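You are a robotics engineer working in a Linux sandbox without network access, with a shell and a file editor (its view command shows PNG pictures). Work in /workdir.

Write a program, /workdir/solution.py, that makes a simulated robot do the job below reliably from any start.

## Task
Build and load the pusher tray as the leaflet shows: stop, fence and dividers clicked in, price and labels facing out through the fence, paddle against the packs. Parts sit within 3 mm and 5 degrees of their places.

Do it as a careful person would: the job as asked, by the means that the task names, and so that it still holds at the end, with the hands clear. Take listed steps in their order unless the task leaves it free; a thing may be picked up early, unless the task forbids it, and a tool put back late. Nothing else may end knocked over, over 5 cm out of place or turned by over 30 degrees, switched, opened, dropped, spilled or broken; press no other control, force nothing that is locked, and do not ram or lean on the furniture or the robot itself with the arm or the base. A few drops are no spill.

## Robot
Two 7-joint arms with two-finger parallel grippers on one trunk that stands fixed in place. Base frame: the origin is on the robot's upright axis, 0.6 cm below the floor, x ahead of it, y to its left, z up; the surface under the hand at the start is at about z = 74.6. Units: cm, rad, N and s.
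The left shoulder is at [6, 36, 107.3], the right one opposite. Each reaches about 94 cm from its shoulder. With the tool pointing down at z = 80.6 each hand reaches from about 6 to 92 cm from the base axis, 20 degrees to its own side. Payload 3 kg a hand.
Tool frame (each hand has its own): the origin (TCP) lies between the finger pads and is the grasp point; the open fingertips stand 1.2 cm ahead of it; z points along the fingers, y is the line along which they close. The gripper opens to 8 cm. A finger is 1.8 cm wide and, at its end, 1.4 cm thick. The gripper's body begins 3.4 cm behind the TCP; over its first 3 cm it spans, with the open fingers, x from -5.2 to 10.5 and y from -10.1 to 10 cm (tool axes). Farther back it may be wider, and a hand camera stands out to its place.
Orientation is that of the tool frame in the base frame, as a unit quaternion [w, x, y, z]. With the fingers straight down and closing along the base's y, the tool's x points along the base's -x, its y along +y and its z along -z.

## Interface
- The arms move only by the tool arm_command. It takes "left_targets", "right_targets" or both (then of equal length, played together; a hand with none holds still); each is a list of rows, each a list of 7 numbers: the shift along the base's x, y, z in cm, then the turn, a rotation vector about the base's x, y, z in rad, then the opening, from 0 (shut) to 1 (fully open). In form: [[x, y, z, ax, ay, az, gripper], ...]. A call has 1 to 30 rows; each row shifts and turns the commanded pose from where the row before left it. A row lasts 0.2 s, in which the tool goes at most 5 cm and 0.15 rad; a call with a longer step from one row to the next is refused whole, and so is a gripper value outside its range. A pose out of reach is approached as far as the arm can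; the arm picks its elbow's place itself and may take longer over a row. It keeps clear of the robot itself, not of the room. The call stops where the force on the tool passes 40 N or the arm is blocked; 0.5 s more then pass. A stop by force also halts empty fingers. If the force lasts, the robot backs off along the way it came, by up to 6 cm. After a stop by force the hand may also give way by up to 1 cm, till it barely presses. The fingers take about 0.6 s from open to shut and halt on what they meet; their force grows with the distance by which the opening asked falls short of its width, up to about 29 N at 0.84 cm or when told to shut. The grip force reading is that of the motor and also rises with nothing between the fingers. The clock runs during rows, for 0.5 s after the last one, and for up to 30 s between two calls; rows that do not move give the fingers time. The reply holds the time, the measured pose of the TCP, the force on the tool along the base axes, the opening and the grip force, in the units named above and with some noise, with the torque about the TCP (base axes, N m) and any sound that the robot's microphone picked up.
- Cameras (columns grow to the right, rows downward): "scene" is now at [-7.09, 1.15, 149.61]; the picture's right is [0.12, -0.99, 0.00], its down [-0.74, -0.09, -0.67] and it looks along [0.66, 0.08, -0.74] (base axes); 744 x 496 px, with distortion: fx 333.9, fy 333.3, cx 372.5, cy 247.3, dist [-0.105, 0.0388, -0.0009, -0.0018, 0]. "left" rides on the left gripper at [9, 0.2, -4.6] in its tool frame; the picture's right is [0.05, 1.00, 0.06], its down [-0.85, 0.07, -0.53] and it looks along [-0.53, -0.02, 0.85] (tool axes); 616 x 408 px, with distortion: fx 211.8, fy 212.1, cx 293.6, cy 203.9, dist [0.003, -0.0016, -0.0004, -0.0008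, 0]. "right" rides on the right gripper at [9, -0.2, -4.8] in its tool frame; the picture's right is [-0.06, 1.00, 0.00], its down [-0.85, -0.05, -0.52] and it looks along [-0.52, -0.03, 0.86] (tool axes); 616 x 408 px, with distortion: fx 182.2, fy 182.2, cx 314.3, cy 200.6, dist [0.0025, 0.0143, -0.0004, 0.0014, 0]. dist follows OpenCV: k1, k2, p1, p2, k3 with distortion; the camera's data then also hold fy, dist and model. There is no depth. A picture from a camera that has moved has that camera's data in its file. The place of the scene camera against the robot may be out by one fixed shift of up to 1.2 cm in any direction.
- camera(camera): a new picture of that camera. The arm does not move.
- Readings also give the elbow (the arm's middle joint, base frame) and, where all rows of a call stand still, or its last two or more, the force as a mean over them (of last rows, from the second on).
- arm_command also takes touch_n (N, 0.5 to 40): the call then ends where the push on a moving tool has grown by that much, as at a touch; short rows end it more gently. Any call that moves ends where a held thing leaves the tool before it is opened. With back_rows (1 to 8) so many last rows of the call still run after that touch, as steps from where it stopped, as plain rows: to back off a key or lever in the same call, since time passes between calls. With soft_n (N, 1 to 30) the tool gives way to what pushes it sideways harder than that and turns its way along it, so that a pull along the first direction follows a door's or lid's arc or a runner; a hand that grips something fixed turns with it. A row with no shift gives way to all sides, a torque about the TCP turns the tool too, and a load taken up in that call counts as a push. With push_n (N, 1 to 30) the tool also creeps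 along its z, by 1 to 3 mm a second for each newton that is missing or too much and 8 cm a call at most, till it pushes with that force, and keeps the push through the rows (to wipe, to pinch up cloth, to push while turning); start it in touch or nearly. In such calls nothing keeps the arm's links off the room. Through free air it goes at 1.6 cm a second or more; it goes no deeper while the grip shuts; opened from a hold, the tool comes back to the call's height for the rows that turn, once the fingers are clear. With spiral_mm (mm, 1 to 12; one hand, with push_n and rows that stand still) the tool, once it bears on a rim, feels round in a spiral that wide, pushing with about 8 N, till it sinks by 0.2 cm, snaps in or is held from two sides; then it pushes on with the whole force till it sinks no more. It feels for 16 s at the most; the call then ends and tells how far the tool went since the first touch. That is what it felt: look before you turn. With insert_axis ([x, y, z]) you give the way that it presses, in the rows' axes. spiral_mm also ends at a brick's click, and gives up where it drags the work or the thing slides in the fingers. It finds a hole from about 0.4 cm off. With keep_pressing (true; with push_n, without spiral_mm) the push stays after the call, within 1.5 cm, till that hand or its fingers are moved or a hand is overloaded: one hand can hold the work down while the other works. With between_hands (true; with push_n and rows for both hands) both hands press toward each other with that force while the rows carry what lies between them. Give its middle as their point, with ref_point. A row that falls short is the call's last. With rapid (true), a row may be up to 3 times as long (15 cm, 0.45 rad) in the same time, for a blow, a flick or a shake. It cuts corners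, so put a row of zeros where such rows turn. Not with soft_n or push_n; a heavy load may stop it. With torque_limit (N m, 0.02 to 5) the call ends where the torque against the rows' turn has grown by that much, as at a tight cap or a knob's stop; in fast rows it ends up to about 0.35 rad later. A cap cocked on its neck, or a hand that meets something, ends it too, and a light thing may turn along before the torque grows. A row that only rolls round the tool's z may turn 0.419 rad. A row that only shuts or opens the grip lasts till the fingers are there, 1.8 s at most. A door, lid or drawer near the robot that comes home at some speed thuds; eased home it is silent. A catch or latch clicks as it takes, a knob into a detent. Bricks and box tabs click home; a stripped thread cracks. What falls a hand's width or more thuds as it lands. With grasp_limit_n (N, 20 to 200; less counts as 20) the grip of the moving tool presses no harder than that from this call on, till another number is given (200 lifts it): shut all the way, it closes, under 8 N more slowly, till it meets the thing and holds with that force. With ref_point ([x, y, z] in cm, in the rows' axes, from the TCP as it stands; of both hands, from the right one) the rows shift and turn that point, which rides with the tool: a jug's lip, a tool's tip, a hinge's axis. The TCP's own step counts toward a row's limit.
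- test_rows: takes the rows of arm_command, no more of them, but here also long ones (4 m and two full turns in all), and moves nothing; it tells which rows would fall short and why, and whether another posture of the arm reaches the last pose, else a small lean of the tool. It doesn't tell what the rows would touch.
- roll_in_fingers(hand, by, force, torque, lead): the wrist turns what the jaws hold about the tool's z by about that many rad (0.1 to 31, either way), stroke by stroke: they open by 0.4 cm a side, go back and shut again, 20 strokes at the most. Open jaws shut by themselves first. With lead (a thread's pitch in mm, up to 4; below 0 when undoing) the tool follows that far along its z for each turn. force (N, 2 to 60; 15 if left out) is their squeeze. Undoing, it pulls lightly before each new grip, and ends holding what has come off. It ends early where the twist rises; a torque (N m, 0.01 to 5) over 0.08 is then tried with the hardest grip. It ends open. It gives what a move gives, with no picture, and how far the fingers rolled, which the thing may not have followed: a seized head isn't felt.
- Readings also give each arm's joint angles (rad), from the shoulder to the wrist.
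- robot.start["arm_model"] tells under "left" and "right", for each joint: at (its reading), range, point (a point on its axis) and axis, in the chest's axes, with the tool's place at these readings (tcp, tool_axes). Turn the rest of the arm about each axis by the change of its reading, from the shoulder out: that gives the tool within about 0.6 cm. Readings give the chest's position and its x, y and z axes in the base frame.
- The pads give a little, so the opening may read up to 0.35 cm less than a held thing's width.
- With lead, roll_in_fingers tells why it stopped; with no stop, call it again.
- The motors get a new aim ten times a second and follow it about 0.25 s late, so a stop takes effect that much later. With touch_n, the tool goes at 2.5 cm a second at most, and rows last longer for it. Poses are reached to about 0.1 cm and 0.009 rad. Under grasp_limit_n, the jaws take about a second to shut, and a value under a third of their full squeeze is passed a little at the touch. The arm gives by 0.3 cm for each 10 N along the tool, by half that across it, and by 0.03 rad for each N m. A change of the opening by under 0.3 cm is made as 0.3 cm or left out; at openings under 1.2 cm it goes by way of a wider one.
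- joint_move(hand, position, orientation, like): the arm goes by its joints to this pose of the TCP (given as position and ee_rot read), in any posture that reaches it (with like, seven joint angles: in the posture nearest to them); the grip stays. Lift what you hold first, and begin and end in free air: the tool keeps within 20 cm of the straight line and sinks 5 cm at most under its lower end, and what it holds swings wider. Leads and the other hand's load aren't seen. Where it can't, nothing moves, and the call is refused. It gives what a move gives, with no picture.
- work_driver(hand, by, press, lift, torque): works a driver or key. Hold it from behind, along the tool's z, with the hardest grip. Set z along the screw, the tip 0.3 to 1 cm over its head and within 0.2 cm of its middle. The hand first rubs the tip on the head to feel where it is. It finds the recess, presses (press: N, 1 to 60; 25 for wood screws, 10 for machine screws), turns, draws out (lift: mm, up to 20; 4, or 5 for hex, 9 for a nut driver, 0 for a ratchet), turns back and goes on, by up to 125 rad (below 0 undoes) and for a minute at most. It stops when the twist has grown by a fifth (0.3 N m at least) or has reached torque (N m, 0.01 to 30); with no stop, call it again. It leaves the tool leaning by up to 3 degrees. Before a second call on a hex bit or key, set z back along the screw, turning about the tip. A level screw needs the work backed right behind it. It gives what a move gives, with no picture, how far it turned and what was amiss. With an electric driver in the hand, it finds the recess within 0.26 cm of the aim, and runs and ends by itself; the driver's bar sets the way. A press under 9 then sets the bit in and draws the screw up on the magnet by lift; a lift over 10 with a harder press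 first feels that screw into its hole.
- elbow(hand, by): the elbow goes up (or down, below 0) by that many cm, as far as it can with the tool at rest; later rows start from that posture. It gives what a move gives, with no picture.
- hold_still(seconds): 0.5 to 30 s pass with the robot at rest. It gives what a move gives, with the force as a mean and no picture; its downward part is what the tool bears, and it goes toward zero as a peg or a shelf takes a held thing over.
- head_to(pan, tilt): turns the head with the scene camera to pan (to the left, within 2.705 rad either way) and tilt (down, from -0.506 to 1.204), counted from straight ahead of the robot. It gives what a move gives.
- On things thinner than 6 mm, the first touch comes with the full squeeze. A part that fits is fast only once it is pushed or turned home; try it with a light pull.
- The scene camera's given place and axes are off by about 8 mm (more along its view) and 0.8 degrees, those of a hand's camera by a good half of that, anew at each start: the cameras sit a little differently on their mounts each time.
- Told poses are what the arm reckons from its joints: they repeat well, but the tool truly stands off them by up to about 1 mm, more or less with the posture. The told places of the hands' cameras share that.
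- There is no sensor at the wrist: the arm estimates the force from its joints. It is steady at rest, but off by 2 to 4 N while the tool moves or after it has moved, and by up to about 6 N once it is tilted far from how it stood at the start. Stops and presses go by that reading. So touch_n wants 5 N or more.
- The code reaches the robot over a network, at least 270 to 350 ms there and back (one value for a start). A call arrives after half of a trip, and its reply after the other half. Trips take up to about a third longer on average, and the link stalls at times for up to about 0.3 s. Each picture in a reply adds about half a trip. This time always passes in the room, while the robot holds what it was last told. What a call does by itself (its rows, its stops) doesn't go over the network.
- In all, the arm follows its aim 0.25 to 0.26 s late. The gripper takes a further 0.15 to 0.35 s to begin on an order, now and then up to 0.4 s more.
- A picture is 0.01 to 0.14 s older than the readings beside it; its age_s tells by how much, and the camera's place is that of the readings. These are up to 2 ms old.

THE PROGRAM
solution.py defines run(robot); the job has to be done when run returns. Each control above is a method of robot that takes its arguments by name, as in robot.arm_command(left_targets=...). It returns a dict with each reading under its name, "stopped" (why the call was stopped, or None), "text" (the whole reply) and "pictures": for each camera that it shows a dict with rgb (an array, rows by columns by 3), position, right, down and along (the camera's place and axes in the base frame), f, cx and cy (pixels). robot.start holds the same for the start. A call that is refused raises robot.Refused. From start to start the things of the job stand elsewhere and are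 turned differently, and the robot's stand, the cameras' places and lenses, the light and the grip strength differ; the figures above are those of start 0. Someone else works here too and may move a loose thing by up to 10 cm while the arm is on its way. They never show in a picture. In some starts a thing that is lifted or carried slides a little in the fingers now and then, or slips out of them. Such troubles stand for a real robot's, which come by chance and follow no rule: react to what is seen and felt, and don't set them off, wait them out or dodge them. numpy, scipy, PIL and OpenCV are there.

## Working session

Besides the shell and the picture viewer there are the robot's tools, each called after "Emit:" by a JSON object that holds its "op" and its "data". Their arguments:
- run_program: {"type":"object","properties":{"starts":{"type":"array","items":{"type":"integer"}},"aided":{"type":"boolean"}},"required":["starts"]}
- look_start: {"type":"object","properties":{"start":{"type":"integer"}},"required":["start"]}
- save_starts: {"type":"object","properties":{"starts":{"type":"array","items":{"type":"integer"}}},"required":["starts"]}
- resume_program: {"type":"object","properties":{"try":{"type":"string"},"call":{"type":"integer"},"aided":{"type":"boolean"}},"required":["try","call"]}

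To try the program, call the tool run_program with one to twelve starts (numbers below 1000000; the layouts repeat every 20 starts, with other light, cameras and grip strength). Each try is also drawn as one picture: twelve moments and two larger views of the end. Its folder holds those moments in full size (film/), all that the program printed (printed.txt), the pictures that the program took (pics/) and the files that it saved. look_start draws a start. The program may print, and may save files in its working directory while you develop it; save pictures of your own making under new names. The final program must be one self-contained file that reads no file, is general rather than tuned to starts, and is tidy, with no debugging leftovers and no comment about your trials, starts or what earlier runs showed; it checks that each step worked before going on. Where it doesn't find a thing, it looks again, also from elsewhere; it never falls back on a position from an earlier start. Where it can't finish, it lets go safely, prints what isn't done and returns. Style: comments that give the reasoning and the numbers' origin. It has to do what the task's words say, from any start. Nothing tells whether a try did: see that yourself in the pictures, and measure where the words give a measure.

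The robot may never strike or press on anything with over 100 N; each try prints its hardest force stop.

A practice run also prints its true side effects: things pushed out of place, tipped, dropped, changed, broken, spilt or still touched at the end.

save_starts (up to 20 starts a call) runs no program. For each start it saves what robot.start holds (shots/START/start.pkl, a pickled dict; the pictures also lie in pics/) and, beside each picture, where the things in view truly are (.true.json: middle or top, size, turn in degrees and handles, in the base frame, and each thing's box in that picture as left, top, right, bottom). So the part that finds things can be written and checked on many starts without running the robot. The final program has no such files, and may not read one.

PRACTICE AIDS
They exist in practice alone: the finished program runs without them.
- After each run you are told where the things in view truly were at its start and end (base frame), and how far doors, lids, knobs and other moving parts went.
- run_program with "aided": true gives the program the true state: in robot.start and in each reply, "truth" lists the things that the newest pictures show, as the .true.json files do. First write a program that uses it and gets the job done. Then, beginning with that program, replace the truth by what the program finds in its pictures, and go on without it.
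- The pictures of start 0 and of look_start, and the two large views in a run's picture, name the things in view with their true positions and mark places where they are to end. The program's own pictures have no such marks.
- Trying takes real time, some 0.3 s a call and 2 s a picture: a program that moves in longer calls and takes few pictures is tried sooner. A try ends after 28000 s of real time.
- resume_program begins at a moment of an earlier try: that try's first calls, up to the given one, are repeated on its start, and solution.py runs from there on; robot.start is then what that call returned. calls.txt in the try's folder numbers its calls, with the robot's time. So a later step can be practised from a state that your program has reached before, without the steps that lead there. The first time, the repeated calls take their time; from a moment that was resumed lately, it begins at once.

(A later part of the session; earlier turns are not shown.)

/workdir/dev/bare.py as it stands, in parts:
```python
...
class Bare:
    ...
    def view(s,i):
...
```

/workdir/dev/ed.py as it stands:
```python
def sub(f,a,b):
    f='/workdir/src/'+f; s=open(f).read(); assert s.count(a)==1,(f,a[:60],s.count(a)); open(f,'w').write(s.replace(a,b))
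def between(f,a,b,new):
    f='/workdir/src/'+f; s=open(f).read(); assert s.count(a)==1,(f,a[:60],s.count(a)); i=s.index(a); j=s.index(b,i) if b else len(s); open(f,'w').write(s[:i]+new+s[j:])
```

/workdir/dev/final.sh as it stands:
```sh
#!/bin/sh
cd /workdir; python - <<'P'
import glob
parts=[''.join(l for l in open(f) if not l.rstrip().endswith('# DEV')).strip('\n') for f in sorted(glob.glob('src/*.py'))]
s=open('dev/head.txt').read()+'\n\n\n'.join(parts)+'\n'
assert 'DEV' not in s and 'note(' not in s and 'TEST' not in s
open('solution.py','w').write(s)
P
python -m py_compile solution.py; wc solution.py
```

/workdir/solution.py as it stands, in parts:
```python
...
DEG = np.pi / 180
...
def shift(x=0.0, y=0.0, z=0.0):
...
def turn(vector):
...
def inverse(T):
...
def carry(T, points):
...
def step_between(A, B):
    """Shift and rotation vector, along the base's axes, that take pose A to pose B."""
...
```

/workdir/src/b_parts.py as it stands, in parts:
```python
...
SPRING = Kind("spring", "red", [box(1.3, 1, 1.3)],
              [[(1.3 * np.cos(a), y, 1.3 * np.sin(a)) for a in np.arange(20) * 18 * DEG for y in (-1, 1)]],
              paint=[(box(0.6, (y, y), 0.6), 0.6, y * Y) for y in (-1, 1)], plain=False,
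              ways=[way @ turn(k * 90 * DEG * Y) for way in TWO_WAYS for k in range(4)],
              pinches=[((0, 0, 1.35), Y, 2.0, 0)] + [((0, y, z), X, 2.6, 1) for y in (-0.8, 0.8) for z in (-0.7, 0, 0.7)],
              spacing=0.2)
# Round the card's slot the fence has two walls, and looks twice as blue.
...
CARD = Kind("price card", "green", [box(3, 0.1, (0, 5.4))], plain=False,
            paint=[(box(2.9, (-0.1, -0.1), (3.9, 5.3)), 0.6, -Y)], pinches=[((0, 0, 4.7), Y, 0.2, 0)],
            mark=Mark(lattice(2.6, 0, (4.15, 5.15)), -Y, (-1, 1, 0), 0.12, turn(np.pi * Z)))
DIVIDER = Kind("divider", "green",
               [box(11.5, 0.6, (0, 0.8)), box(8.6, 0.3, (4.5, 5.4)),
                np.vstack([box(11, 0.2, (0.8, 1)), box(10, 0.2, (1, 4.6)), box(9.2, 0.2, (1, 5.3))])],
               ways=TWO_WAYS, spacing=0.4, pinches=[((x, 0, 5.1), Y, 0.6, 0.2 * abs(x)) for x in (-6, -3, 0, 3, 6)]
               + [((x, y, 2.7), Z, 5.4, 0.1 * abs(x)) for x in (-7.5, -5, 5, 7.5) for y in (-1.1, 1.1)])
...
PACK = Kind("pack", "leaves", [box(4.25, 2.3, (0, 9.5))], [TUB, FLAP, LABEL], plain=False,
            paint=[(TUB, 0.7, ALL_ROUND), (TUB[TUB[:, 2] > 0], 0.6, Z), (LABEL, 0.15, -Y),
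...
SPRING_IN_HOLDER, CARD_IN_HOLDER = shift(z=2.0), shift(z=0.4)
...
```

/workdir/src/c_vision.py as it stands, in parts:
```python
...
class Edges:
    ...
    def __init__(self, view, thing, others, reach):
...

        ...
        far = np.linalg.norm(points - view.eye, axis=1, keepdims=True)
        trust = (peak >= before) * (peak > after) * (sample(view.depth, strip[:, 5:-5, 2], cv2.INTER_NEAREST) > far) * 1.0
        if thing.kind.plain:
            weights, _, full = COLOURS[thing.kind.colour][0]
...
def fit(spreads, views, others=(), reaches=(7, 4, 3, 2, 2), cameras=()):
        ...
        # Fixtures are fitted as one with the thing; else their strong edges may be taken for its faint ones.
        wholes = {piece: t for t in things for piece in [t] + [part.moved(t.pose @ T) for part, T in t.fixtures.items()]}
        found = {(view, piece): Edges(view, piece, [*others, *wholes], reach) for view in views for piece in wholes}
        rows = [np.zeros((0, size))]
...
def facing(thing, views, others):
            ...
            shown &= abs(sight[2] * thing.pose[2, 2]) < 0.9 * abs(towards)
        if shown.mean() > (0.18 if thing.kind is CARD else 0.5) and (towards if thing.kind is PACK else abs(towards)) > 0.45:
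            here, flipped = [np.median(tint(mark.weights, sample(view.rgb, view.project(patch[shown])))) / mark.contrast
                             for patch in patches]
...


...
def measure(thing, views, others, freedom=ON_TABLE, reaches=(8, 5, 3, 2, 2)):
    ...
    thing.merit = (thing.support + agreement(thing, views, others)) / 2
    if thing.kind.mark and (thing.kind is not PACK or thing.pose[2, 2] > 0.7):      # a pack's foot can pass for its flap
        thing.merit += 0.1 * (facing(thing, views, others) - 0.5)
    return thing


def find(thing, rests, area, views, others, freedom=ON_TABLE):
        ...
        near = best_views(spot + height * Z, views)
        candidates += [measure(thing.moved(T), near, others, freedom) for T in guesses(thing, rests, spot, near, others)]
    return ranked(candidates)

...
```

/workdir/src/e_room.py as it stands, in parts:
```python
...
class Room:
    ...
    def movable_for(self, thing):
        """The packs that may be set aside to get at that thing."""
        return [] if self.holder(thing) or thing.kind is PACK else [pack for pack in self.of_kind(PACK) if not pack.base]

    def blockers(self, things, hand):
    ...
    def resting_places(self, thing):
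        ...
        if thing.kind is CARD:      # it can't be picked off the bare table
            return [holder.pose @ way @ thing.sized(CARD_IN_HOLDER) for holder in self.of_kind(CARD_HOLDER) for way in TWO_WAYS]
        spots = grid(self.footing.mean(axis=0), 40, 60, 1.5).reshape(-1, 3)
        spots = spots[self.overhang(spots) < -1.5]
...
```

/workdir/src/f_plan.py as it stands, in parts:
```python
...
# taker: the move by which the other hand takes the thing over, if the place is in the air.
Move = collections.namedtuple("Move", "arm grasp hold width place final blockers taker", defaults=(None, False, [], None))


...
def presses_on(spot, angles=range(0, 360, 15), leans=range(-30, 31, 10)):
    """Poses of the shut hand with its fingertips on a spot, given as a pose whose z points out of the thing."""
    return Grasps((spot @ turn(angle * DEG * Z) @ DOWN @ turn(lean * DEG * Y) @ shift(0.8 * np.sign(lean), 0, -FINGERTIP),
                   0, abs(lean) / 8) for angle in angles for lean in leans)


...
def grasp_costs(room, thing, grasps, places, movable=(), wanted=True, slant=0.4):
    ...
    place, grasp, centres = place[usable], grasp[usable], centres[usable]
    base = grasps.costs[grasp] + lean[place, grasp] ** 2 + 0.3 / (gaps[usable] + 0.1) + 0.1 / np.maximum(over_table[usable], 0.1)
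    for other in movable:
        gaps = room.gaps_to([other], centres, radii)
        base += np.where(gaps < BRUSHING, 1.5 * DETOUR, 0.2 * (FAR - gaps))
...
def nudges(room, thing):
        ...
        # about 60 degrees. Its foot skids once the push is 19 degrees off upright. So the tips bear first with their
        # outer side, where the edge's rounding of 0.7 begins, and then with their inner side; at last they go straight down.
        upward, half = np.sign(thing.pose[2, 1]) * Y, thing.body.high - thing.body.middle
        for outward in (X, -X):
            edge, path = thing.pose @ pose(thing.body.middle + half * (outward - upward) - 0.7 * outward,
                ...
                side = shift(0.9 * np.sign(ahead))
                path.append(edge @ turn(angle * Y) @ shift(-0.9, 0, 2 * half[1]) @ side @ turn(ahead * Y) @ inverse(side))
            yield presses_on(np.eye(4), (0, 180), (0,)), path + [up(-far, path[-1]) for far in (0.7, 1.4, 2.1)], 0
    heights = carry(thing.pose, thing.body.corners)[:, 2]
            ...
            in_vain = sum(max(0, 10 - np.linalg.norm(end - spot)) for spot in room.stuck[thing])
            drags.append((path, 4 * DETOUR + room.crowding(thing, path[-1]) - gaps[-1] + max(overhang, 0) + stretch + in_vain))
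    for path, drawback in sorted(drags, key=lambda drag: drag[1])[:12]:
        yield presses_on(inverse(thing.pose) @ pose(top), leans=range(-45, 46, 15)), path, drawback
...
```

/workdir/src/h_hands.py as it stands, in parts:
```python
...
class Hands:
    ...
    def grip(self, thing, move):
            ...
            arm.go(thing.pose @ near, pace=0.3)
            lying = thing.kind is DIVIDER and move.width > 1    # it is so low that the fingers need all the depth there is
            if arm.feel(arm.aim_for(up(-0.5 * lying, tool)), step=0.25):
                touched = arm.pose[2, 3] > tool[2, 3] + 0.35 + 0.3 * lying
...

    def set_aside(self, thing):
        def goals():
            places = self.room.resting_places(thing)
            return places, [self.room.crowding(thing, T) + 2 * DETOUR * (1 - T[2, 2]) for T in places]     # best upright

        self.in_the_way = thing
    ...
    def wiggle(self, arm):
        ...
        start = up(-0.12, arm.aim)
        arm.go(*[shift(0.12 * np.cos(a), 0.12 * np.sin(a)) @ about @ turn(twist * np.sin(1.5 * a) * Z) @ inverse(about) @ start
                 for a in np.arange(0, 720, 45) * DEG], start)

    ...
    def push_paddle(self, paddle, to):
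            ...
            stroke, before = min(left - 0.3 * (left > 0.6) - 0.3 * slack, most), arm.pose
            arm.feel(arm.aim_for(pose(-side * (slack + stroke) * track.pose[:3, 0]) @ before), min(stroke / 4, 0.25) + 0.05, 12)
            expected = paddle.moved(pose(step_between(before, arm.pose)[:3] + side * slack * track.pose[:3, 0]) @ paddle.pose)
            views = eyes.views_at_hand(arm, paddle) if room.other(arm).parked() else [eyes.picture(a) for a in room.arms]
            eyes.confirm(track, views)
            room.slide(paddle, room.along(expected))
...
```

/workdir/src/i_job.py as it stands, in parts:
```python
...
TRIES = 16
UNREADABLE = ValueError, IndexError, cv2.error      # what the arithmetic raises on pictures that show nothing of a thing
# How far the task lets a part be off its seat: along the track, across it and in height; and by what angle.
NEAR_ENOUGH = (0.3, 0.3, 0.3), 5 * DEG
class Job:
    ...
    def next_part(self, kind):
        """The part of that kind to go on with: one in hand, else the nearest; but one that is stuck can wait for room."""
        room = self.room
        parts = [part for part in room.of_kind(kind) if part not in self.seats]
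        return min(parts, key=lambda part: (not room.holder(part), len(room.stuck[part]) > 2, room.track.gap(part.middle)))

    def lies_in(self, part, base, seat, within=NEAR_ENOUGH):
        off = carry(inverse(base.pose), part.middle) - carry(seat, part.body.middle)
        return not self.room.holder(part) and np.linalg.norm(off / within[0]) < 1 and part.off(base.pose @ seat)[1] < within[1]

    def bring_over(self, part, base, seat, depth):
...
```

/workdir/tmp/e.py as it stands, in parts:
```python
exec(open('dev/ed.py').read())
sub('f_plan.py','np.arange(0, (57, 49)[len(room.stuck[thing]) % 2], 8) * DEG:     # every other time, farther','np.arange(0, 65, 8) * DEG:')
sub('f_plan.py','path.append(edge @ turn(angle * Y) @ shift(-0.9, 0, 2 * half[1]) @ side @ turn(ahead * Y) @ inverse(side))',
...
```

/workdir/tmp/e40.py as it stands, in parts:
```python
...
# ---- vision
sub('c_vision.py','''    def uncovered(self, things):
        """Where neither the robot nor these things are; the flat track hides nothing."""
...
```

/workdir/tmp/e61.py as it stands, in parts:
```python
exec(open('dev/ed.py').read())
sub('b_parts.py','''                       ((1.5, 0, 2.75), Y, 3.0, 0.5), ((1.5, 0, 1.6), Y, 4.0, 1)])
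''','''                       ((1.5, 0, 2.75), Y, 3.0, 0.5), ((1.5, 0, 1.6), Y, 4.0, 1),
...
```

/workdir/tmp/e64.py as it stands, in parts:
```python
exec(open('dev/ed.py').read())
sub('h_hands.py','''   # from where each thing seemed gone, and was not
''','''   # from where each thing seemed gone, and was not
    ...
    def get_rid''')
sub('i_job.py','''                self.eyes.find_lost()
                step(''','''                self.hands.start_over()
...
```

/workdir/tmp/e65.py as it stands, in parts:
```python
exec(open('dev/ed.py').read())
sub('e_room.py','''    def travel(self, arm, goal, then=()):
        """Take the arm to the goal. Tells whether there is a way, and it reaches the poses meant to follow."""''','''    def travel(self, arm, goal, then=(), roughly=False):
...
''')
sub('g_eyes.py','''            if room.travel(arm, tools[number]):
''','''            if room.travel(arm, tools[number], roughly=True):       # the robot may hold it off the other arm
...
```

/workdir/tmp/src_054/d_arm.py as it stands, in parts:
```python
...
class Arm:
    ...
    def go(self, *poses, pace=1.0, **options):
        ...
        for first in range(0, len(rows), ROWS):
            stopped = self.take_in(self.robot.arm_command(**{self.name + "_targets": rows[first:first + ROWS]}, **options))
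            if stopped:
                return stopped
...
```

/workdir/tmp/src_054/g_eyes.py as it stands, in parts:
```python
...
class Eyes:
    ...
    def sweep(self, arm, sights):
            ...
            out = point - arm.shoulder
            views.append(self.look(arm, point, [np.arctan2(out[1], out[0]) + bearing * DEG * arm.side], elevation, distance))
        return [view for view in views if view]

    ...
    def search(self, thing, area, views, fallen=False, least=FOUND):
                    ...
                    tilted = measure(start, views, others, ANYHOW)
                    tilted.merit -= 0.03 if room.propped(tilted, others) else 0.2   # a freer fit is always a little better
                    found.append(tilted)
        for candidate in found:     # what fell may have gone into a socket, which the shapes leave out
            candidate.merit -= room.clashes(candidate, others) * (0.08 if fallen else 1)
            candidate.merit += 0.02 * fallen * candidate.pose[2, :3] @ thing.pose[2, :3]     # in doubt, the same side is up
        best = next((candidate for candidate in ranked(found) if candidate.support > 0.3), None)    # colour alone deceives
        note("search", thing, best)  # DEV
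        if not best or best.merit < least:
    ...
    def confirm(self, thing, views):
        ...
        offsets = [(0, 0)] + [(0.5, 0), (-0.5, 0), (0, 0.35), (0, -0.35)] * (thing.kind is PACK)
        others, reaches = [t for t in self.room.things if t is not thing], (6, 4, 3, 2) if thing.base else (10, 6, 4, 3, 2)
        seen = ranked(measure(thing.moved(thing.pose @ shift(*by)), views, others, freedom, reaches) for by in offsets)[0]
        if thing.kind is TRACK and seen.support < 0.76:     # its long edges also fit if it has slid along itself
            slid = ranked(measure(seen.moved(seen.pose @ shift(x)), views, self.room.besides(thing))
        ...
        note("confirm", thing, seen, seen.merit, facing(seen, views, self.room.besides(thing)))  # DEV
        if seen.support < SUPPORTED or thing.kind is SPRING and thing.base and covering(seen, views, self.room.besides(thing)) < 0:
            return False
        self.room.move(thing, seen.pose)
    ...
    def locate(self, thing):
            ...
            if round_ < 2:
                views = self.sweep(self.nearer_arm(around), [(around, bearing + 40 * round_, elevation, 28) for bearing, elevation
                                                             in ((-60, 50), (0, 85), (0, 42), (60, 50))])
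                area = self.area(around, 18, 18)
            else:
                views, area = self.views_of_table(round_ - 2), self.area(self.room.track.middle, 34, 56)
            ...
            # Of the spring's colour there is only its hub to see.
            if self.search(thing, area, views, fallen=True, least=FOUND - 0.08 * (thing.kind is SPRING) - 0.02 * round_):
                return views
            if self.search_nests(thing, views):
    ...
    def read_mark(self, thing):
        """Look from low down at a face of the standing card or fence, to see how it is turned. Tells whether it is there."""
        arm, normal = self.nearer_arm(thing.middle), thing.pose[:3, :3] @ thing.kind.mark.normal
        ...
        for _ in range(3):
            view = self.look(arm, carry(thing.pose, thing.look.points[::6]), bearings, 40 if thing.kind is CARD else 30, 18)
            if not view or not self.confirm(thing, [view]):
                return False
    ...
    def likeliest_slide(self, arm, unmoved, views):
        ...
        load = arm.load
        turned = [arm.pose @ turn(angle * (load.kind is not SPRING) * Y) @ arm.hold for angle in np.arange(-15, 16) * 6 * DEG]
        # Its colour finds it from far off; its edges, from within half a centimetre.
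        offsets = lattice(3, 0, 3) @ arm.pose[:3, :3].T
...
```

```bash
cd /workdir && cat > tmp/wrap.py <<'E'
exec(open('dev/ed.py').read())
sub('b_parts.py',"pinches=[((0, 0, 1.35), Y, 2.0, 0)] + [((0, y, z)","pinches=[((0, 0, 1.35), Y, 2.0, 0)]\n              + [((0, y, z)")
sub('c_vision.py',"        trust = (peak >= before) * (peak > after) * (sample(view.depth, strip[:, 5:-5, 2], cv2.INTER_NEAREST) > far) * 1.0\n",
 "        in_sight = sample(view.depth, strip[:, 5:-5, 2], cv2.INTER_NEAREST) > far\n        trust = (peak >= before) * (peak > after) * in_sight * 1.0\n")
sub('c_vision.py',"wholes = {piece: t for t in things for piece in","wholes = {piece: t for t in things\n                  for piece in")
sub('c_vision.py',"        if shown.mean() > (0.18 if thing.kind is CARD else 0.5) and (towards if thing.kind is PACK else abs(towards)) > 0.45:\n",
 "        face_on = (towards if thing.kind is PACK else abs(towards)) > 0.45\n        if face_on and shown.mean() > (0.18 if thing.kind is CARD else 0.5):\n")
sub('c_vision.py',"    if thing.kind.mark and (thing.kind is not PACK or thing.pose[2, 2] > 0.7):      # a pack's foot can pass for its flap\n",
 "    # A pack's foot can pass for its flap, so its mark counts only if it stands upright.\n    if thing.kind.mark and (thing.kind is not PACK or thing.pose[2, 2] > 0.7):\n")
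sub('c_vision.py',"near, others, freedom) for T in guesses(","near, others, freedom)\n                       for T in guesses(")
sub('d_arm.py','''            stopped = self.take_in(self.robot.arm_command(**{self.name + "_targets": rows[first:first + ROWS]}, **options))\n''',
 '''            targets = {self.name + "_targets": rows[first:first + ROWS]}\n            stopped = self.take_in(self.robot.arm_command(**targets, **options))\n''')
sub('e_room.py',"        return [] if self.holder(thing) or thing.kind is PACK else [pack for pack in self.of_kind(PACK) if not pack.base]\n",
 "        if self.holder(thing) or thing.kind is PACK:\n            return []\n        return [pack for pack in self.of_kind(PACK) if not pack.base]\n")
sub('e_room.py',"thing.sized(CARD_IN_HOLDER) for holder in","thing.sized(CARD_IN_HOLDER)\n                    for holder in")
sub('f_plan.py','''final blockers taker", defaults''','''final blockers taker",\n                              defaults''')
sub('f_plan.py','''    return Grasps((spot @ turn(angle * DEG * Z) @ DOWN @ turn(lean * DEG * Y) @ shift(0.8 * np.sign(lean), 0, -FINGERTIP),
                   0, abs(lean) / 8) for angle in angles for lean in leans)''','''    return Grasps((spot @ turn(angle * DEG * Z) @ DOWN @ turn(lean * DEG * Y)
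                   @ shift(0.8 * np.sign(lean), 0, -FINGERTIP), 0, abs(lean) / 8)
                  for angle in angles for lean in leans)''')
sub('f_plan.py',"    base = grasps.costs[grasp] + lean[place, grasp] ** 2 + 0.3 / (gaps[usable] + 0.1) + 0.1 / np.maximum(over_table[usable], 0.1)\n",
 "    base = grasps.costs[grasp] + lean[place, grasp] ** 2\n    base += 0.3 / (gaps[usable] + 0.1) + 0.1 / np.maximum(over_table[usable], 0.1)\n")
sub('f_plan.py',"        # outer side, where the edge's rounding of 0.7 begins, and then with their inner side; at last they go straight down.\n",
 "        # outer side, where the edge's rounding of 0.7 begins, and then with their inner side; at last they go\n        # straight down.\n")
sub('f_plan.py',"                path.append(edge @ turn(angle * Y) @ shift(-0.9, 0, 2 * half[1]) @ side @ turn(ahead * Y) @ inverse(side))\n",
 "                spot = edge @ turn(angle * Y) @ shift(-0.9, 0, 2 * half[1])\n                path.append(spot @ side @ turn(ahead * Y) @ inverse(side))\n")
sub('f_plan.py',"            drags.append((path, 4 * DETOUR + room.crowding(thing, path[-1]) - gaps[-1] + max(overhang, 0) + stretch + in_vain))\n",
 "            hemmed_in = room.crowding(thing, path[-1]) - gaps[-1] + max(overhang, 0)\n            drags.append((path, 4 * DETOUR + hemmed_in + stretch + in_vain))\n")
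sub('g_eyes.py',"            views.append(self.look(arm, point, [np.arctan2(out[1], out[0]) + bearing * DEG * arm.side], elevation, distance))\n",
 "            heading = np.arctan2(out[1], out[0]) + bearing * DEG * arm.side\n            views.append(self.look(arm, point, [heading], elevation, distance))\n")
sub('g_eyes.py',"                    tilted.merit -= 0.03 if room.propped(tilted, others) else 0.2   # a freer fit is always a little better\n",
 "                    # A freer fit is always a little better.\n                    tilted.merit -= 0.03 if room.propped(tilted, others) else 0.2\n")
sub('g_eyes.py',"            candidate.merit += 0.02 * fallen * candidate.pose[2, :3] @ thing.pose[2, :3]     # in doubt, the same side is up\n",
 "            # In doubt, the same side is up as before.\n            candidate.merit += 0.02 * fallen * candidate.pose[2, :3] @ thing.pose[2, :3]\n")
sub('g_eyes.py',"        best = next((candidate for candidate in ranked(found) if candidate.support > 0.3), None)    # colour alone deceives\n",
 "        # Colour alone deceives: some of the edges have to show, too.\n        best = next((candidate for candidate in ranked(found) if candidate.support > 0.3), None)\n")
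sub('g_eyes.py',"        others, reaches = [t for t in self.room.things if t is not thing], (6, 4, 3, 2) if thing.base else (10, 6, 4, 3, 2)\n",
 "        others = [t for t in self.room.things if t is not thing]\n        reaches = (6, 4, 3, 2) if thing.base else (10, 6, 4, 3, 2)\n")
sub('g_eyes.py',"views, others, freedom, reaches) for by in offsets)[0]","views, others, freedom, reaches)\n                      for by in offsets)[0]")
sub('g_eyes.py',"        if seen.support < SUPPORTED or thing.kind is SPRING and thing.base and covering(seen, views, self.room.besides(thing)) < 0:\n",
 "        nested_spring = thing.kind is SPRING and thing.base\n        if seen.support < SUPPORTED or nested_spring and covering(seen, views, self.room.besides(thing)) < 0:\n")
sub('g_eyes.py','''                views = self.sweep(self.nearer_arm(around), [(around, bearing + 40 * round_, elevation, 28) for bearing, elevation
                                                             in ((-60, 50), (0, 85), (0, 42), (60, 50))])
                area = self.area(around, 18, 18)
''','''                sights = [(around, bearing + 40 * round_, elevation, 28)
                          for bearing, elevation in ((-60, 50), (0, 85), (0, 42), (60, 50))]
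                views, area = self.sweep(self.nearer_arm(around), sights), self.area(around, 18, 18)
''')
sub('g_eyes.py',"            if self.search(thing, area, views, fallen=True, least=FOUND - 0.08 * (thing.kind is SPRING) - 0.02 * round_):\n",
 "            least = FOUND - 0.08 * (thing.kind is SPRING) - 0.02 * round_\n            if self.search(thing, area, views, fallen=True, least=least):\n")
sub('g_eyes.py','"""Look from low down at a face of the standing card or fence, to see how it is turned. Tells whether it is there."""','"""Look from low down at a face of the standing card or fence for how it is turned. Tells if it is there."""')
sub('g_eyes.py',"            view = self.look(arm, carry(thing.pose, thing.look.points[::6]), bearings, 40 if thing.kind is CARD else 30, 18)\n",
 "            points = carry(thing.pose, thing.look.points[::6])\n            view = self.look(arm, points, bearings, 40 if thing.kind is CARD else 30, 18)\n")
sub('g_eyes.py',"* Y) @ arm.hold for angle in np.arange(-15, 16) * 6 * DEG]","* Y) @ arm.hold\n                  for angle in np.arange(-15, 16) * 6 * DEG]")
sub('h_hands.py',"            lying = thing.kind is DIVIDER and move.width > 1    # it is so low that the fingers need all the depth there is\n",
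 "            # A divider on its side is so low that the fingers need all the depth there is.\n            lying = thing.kind is DIVIDER and move.width > 1\n")
sub('h_hands.py',"            return places, [self.room.crowding(thing, T) + 2 * DETOUR * (1 - T[2, 2]) for T in places]     # best upright\n",
 "            return places, [self.room.crowding(thing, T) + 2 * DETOUR * (1 - T[2, 2]) for T in places]\n")
sub('h_hands.py',"    def set_aside(self, thing):\n",'    def set_aside(self, thing):\n        """Leave the thing where it hinders least, and upright if that can be done."""\n')
sub('h_hands.py','''        arm.go(*[shift(0.12 * np.cos(a), 0.12 * np.sin(a)) @ about @ turn(twist * np.sin(1.5 * a) * Z) @ inverse(about) @ start
                 for a in''','''        arm.go(*[shift(0.12 * np.cos(a), 0.12 * np.sin(a)) @ about @ turn(twist * np.sin(1.5 * a) * Z)
                 @ inverse(about) @ start for a in''')
sub('h_hands.py','''            arm.feel(arm.aim_for(pose(-side * (slack + stroke) * track.pose[:3, 0]) @ before), min(stroke / 4, 0.25) + 0.05, 12)
            expected = paddle.moved(pose(step_between(before, arm.pose)[:3] + side * slack * track.pose[:3, 0]) @ paddle.pose)
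            views = eyes.views_at_hand(arm, paddle) if room.other(arm).parked() else [eyes.picture(a) for a in room.arms]
''','''            way = -side * track.pose[:3, 0]
            arm.feel(arm.aim_for(pose((slack + stroke) * way) @ before), min(stroke / 4, 0.25) + 0.05, 12)
            expected = paddle.moved(pose(step_between(before, arm.pose)[:3] - slack * way) @ paddle.pose)
            watched = not room.other(arm).parked()
            views = [eyes.picture(a) for a in room.arms] if watched else eyes.views_at_hand(arm, paddle)
''')
sub('i_job.py',"UNREADABLE = ValueError, IndexError, cv2.error      # what the arithmetic raises on pictures that show nothing of a thing\n",
 "# What the arithmetic raises on pictures that show nothing of a thing.\nUNREADABLE = ValueError, IndexError, cv2.error\n")
sub('i_job.py','"""The part of that kind to go on with: one in hand, else the nearest; but one that is stuck can wait for room."""','"""The part of that kind to go on with: one in hand, else the nearest; one that is stuck waits for room."""')
sub('i_job.py',"key=lambda part: (not room.holder(part), len(room.stuck[part]) > 2, room.track.gap(part.middle)))","key=lambda part: (not room.holder(part), len(room.stuck[part]) > 2,\n                                            room.track.gap(part.middle)))")
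sub('i_job.py',"        return not self.room.holder(part) and np.linalg.norm(off / within[0]) < 1 and part.off(base.pose @ seat)[1] < within[1]\n",
 "        angle = part.off(base.pose @ seat)[1]\n        return not self.room.holder(part) and np.linalg.norm(off / within[0]) < 1 and angle < within[1]\n")
E
python tmp/wrap.py && sh dev/final.sh && awk 'length>120' solution.py; grep -n "in_sight\|face_on\|least\b" src/c_vision.py src/g_eyes.py | cut -c1-150; sed -n 1,140p src/g_eyes.py
```

```text
  2494  16934 137044 solution.py
            views += [new for new in self.watch(arm, load, views) if all(apart(new.pose, old.pose)[0] > 2 for old in views)]
src/c_vision.py:183:        in_sight = sample(view.depth, strip[:, 5:-5, 2], cv2.INTER_NEAREST) > far
src/c_vision.py:184:        trust = (peak >= before) * (peak > after) * in_sight * 1.0
src/c_vision.py:323:        face_on = (towards if thing.kind is PACK else abs(towards)) > 0.45
src/c_vision.py:324:        if face_on and shown.mean() > (0.18 if thing.kind is CARD else 0.5):
src/c_vision.py:364:    least = 0.35 * heat.max()
src/c_vision.py:365:    while count and heat.max() > least:
src/c_vision.py:385:    found, least = [], max(0.8 * scores.max(), 0.2)
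src/c_vision.py:386:    while len(found) < count and scores.max() > least:
src/g_eyes.py:5:FOUND = 0.5         # the least merit of a thing that is really there
src/g_eyes.py:6:SUPPORTED = 0.4     # the least edge support of a thing that is where it was expected
src/g_eyes.py:196:    def search(self, thing, area, views, fallen=False, least=FOUND):
src/g_eyes.py:197:        """Seek a thing in an area of the table. Tells whether it was found, with at least that merit.
src/g_eyes.py:225:        if not best or best.merit < least:
src/g_eyes.py:291:            least = FOUND - 0.08 * (thing.kind is SPRING) - 0.02 * round_
src/g_eyes.py:292:            if self.search(thing, area, views, fallen=True, least=least):
# ---------------------------------------------------------------------------------------------
# Looking: where to hold the cameras, and keeping the room's things up to date
# ---------------------------------------------------------------------------------------------

FOUND = 0.5         # the least merit of a thing that is really there
SUPPORTED = 0.4     # the least edge support of a thing that is where it was expected
ROUGHLY = spread((2, 2, 0), (0, 0, 0.2), 0.07)
FROM_AFAR = 12, 8, 5, 3, 2, 2       # reaches for a fit that may begin a centimetre or so off
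TRACK_FREEDOM = spread((0.3, 0.3, 0.01), (0.0003, 0.0003, 0.03))
# How much a part can shift and turn where it sits, along its own axes.
PLAY = {PADDLE: ((0.5, 0.05, 0.02), (0.002, 0.002, 0.01)), SPRING: (0.1, 0.01),
        CARD: ((0.1, 0.05, 0.005), (0.02, 0.005, 0.01)), PACK: ((0.3, 0.3, 0.03), (0.005, 0.005, 0.05))}


class Eyes:
    def __init__(self, robot, room):
        self.robot, self.room = robot, room
        pictures = robot.start["pictures"]
        self.cameras = {name: Camera(name, picture) for name, picture in pictures.items()}
        self.mounts = {arm: inverse(arm.pose) @ told_pose(pictures[arm.name]) for arm in room.arms}

    def picture(self, arm=None):
        """A view from that arm's camera, or from the scene camera."""
        name = arm.name if arm else "scene"
        picture = self.robot.camera(camera=name)["pictures"][name]
        balls = [a.balls(a.pose, a.joints, a.width) for a in self.room.arms]
        return View(self.cameras[name], picture, [(centres[0], radii) for centres, radii in balls],
                    self.area(self.room.footing.mean(axis=0) - 4 * X, 23, 42, 2).reshape(-1, 3))

    def area(self, middle, half_x, half_y, step=0.6):
        return grid((*middle[:2], self.room.table), half_x, half_y, step)

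    def look(self, arm, points, bearings, elevation, distance, unlike=()):
        """A view of the points, as nearly as can be along one of the bearings, that steep and from that far.

        It is taken from another side than the views given as unlike.
        """
        room, points = self.room, np.reshape(points, (-1, 3))
        bearing, steep, extra, nod = np.reshape(np.meshgrid(
            bearings[0] + np.arange(0, 360, 18) * DEG, np.arange(elevation % 12 + 18, 90, 12) * DEG,
            (0, 6, 13, 22), (0, 20 * DEG)), (4, -1))
        level = np.c_[np.cos(bearing), np.sin(bearing), 0 * bearing]
        sight, along = [level * np.cos(a)[:, None] - np.outer(np.sin(a), Z) for a in (steep, steep + nod)]
        eyes = np.tile(np.eye(4), (len(level), 1, 1))
        eyes[:, :3] = np.stack([np.cross(Z, level), np.cross(along, np.cross(Z, level)), along,
                                points.mean(axis=0) - sight * (distance + extra)[:, None]], axis=2)
        tools = eyes @ inverse(self.mounts[arm])
        joints, strain = arm.postures(tools)
        off_bearing = np.arccos(np.cos(np.subtract.outer(bearing, bearings)).max(axis=1))
        costs = 2 * strain + off_bearing / (25 * DEG) + abs(steep / DEG - elevation) / 14 + extra / 8 + nod
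        for T in arm.shunned:
            costs += 3 * (np.linalg.norm((tools - T)[:, :3, 3], axis=1) < 6)
        for view in unlike:
            costs += 8 * ramp(np.linalg.norm(sight - unit(points.mean(axis=0) - view.eye), axis=1), 0.9, 0.3)
        choices = []
        for number in np.argsort(costs):
            if np.isinf(costs[number]) or len(choices) > 5 and costs[number] > sorted(choices)[5][0]:
                break
            if room.passing_gaps(arm, tools[[number]], joints[[number]])[0] > 2.5:
                hidden = self.hidden(points, eyes[number], arm.balls(tools[number], joints[number], OPEN), arm)
                choices.append((costs[number] + 8 * hidden.mean(), number))
        if not arm.load:
            arm.opening = OPEN
        for _, number in sorted(choices)[:6]:
            if room.travel(arm, tools[number], roughly=True):       # the robot may hold it off the other arm
                return self.picture(arm)
        return None

    def hidden(self, points, eye, own_balls, arm):
        """Which points a camera at that pose would not see for the arms or the things."""
        other, place = self.room.other(arm), eye[:3, 3]
        rays, far = unit(points - place), np.linalg.norm(points - place, axis=1)
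        hidden = np.zeros(len(points), bool)
        for centres, radii in (own_balls, other.balls(other.pose, other.joints, other.width)):
            ahead = rays @ (centres[0] - place).T
            across = ((centres[0] - place) ** 2).sum(axis=1) - ahead ** 2
            hidden |= ((across < radii ** 2) & (ahead > 2.5) & (ahead < far[:, None])).any(axis=1)
        for thing in self.room.things:
            if thing.gap(points).min() > 0.05:      # not the one that is being looked at
                back = inverse(thing.pose)
                hidden |= thing.body.hides(carry(back, place), carry(back, points), 0)
        return hidden

    def sweep(self, arm, sights):
        """Views for rows of (point, bearing outward from the shoulder's, elevation, distance), in degrees."""
        self.room.park(self.room.other(arm))
        views = []
        for point, bearing, elevation, distance in sights:
            out = point - arm.shoulder
            heading = np.arctan2(out[1], out[0]) + bearing * DEG * arm.side
            views.append(self.look(arm, point, [heading], elevation, distance))
        return [view for view in views if view]

    def nearer_arm(self, point):
        return min(self.room.arms, key=lambda arm: np.linalg.norm(point - arm.shoulder))

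    def views_round(self, thing):
        return self.sweep(self.nearer_arm(thing.middle), [(thing.middle, bearing, 55, 22) for bearing in (-50, 10, 70)])

    def views_of_table(self, round_):
        """Four views by each hand, of the table before the track and beside it; other ones in each round."""
        middle, views = self.room.track.middle, []
        for arm in self.room.arms:
            views += self.sweep(arm, [(middle + (x, y * arm.side, 2), bearing - 35 * round_, elevation, 36 + 4 * round_)
                                      for x, y, bearing, elevation in
                                      ((-17, 6, 20, 78), (14, 30, 0, 65), (0, 32, 50, 60), (-12, 30, 0, 75))])
        return views

    # The first look round

    def find_track_and_leaflet(self):
        """Both are large enough for the scene camera, which tells the hands where they may go."""
        room = self.room
        for head in (None, (0, 0.95), (0.35, 0.85), (-0.35, 0.85)):
            if head:
                self.robot.head_to(pan=head[0], tilt=head[1])
            scene = [self.picture()]
            found = find(Thing(TRACK, 1, np.eye(4)), TRACK.rests[:1], self.area(60 * X, 32, 45, 1), scene, [], ROUGHLY)
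            if found and found[0].merit > 0.7 * FOUND:
                room.things = found[:1]
                room.footing = box((-28, 45), 45, (0,)) + room.track.pose[:3, 3]
                if self.find_leaflet(room.track.middle + box((26,), (-15, 0, 15), (0,)), scene):
                    return
        raise Trouble("the track and the leaflet behind it are not to be seen")

    def find_leaflet(self, spots, views):
        """Seek the leaflet, which has a size of its own, near these spots. Tells whether it was found."""
        room, track = self.room, self.room.things[:1]
        pages = [page.moved(T) for page in [Thing(LEAFLET, scale, np.eye(4)) for scale in (0.97, 1.02, 1.07)]
                 for spot in spots for T in guesses(page, ONE_WAY, (*spot[:2], room.table), views, track, 1)]
        found = ranked(measure(page, views, track, ROUGHLY, FROM_AFAR) for page in pages)
        # Its three columns of drawings are much alike, so a match may be one column off.
        found += [measure(page.moved(page.pose @ shift(y=y * page.scale)), views, track, ROUGHLY, FROM_AFAR)
                  for page in found[:2] for y in (-13, 0, 13)]
        found = [page for page in ranked(found) if page.merit > FOUND and not room.clashes(page, track)]
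        note("search", found[0] if found else None, found[0] if found else None)  # DEV
        room.things[1:] = found[:1] or room.things[1:]
        return bool(found)

    def calibrate(self, round_):
```

```bash
cd /workdir && python - <<'E'
exec(open('dev/ed.py').read())
sub('g_eyes.py',"self.watch(arm, load, views) if all(apart","self.watch(arm, load, views)\n                      if all(apart")
E
sh dev/final.sh && awk 'length>120' solution.py; python - <<'E'
import ast,builtins,collections
src=open('/workdir/solution.py').read(); t=ast.parse(src)
names=collections.Counter()
for n in ast.walk(t):
    if isinstance(n,ast.Name) and isinstance(n.ctx,ast.Load): names[n.id]+=1
    if isinstance(n,ast.Attribute) and isinstance(n.ctx,ast.Load): names[n.attr]+=1
defs=set()
for n in ast.walk(t):
    if isinstance(n,(ast.FunctionDef,ast.ClassDef)):
        defs.add(n.name)
        if not names[n.name] and not n.name.startswith('__'): print('unused def',n.name)
    if isinstance(n,ast.Name) and isinstance(n.ctx,ast.Store):
        defs.add(n.id)
        if not names[n.id] and n.id!='_': print('unused name',n.id,n.lineno)
    if isinstance(n,ast.Attribute) and isinstance(n.ctx,ast.Store) and not names[n.attr]: print('unused attr',n.attr,n.lineno)
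    if isinstance(n,ast.arg): defs.add(n.arg)
    if isinstance(n,ast.alias): defs.add((n.asname or n.name).split('.')[0])
for n in ast.walk(t):
    if isinstance(n,ast.Name) and n.id not in defs and not hasattr(builtins,n.id): print('undefined',n.id,n.lineno)
for f in ast.walk(t):
    if isinstance(f,ast.FunctionDef):
        loads={n.id for n in ast.walk(f) if isinstance(n,ast.Name) and isinstance(n.ctx,ast.Load)}
        for n in ast.walk(f):
            if isinstance(n,ast.Name) and isinstance(n.ctx,ast.Store) and n.id not in loads and n.id!='_': print('local unused',f.name,n.id)
        for a in f.args.args:
            if a.arg not in loads and a.arg!='self': print('arg unused',f.name,a.arg)
E
OMP_NUM_THREADS=1 timeout 200 python dev/dry.py 18 18 2>&1 | tail -5 | cut -c1-250; sh dev/final.sh; rm -rf tmp/src_057; cp -r src tmp/src_057
```

```text
  2495  16934 137066 solution.py
unused def run
undefined trouble 2302
  2495  16934 137066 solution.py
```

```bash
cd /workdir && OMP_NUM_THREADS=1 timeout 300 python dev/dry.py 17 19 2>&1 | tail -5 | cut -c1-250; sh dev/final.sh
```

```text
17 ok n15 16s 
18 ok n19 28s 
  2495  16934 137066 solution.py
```

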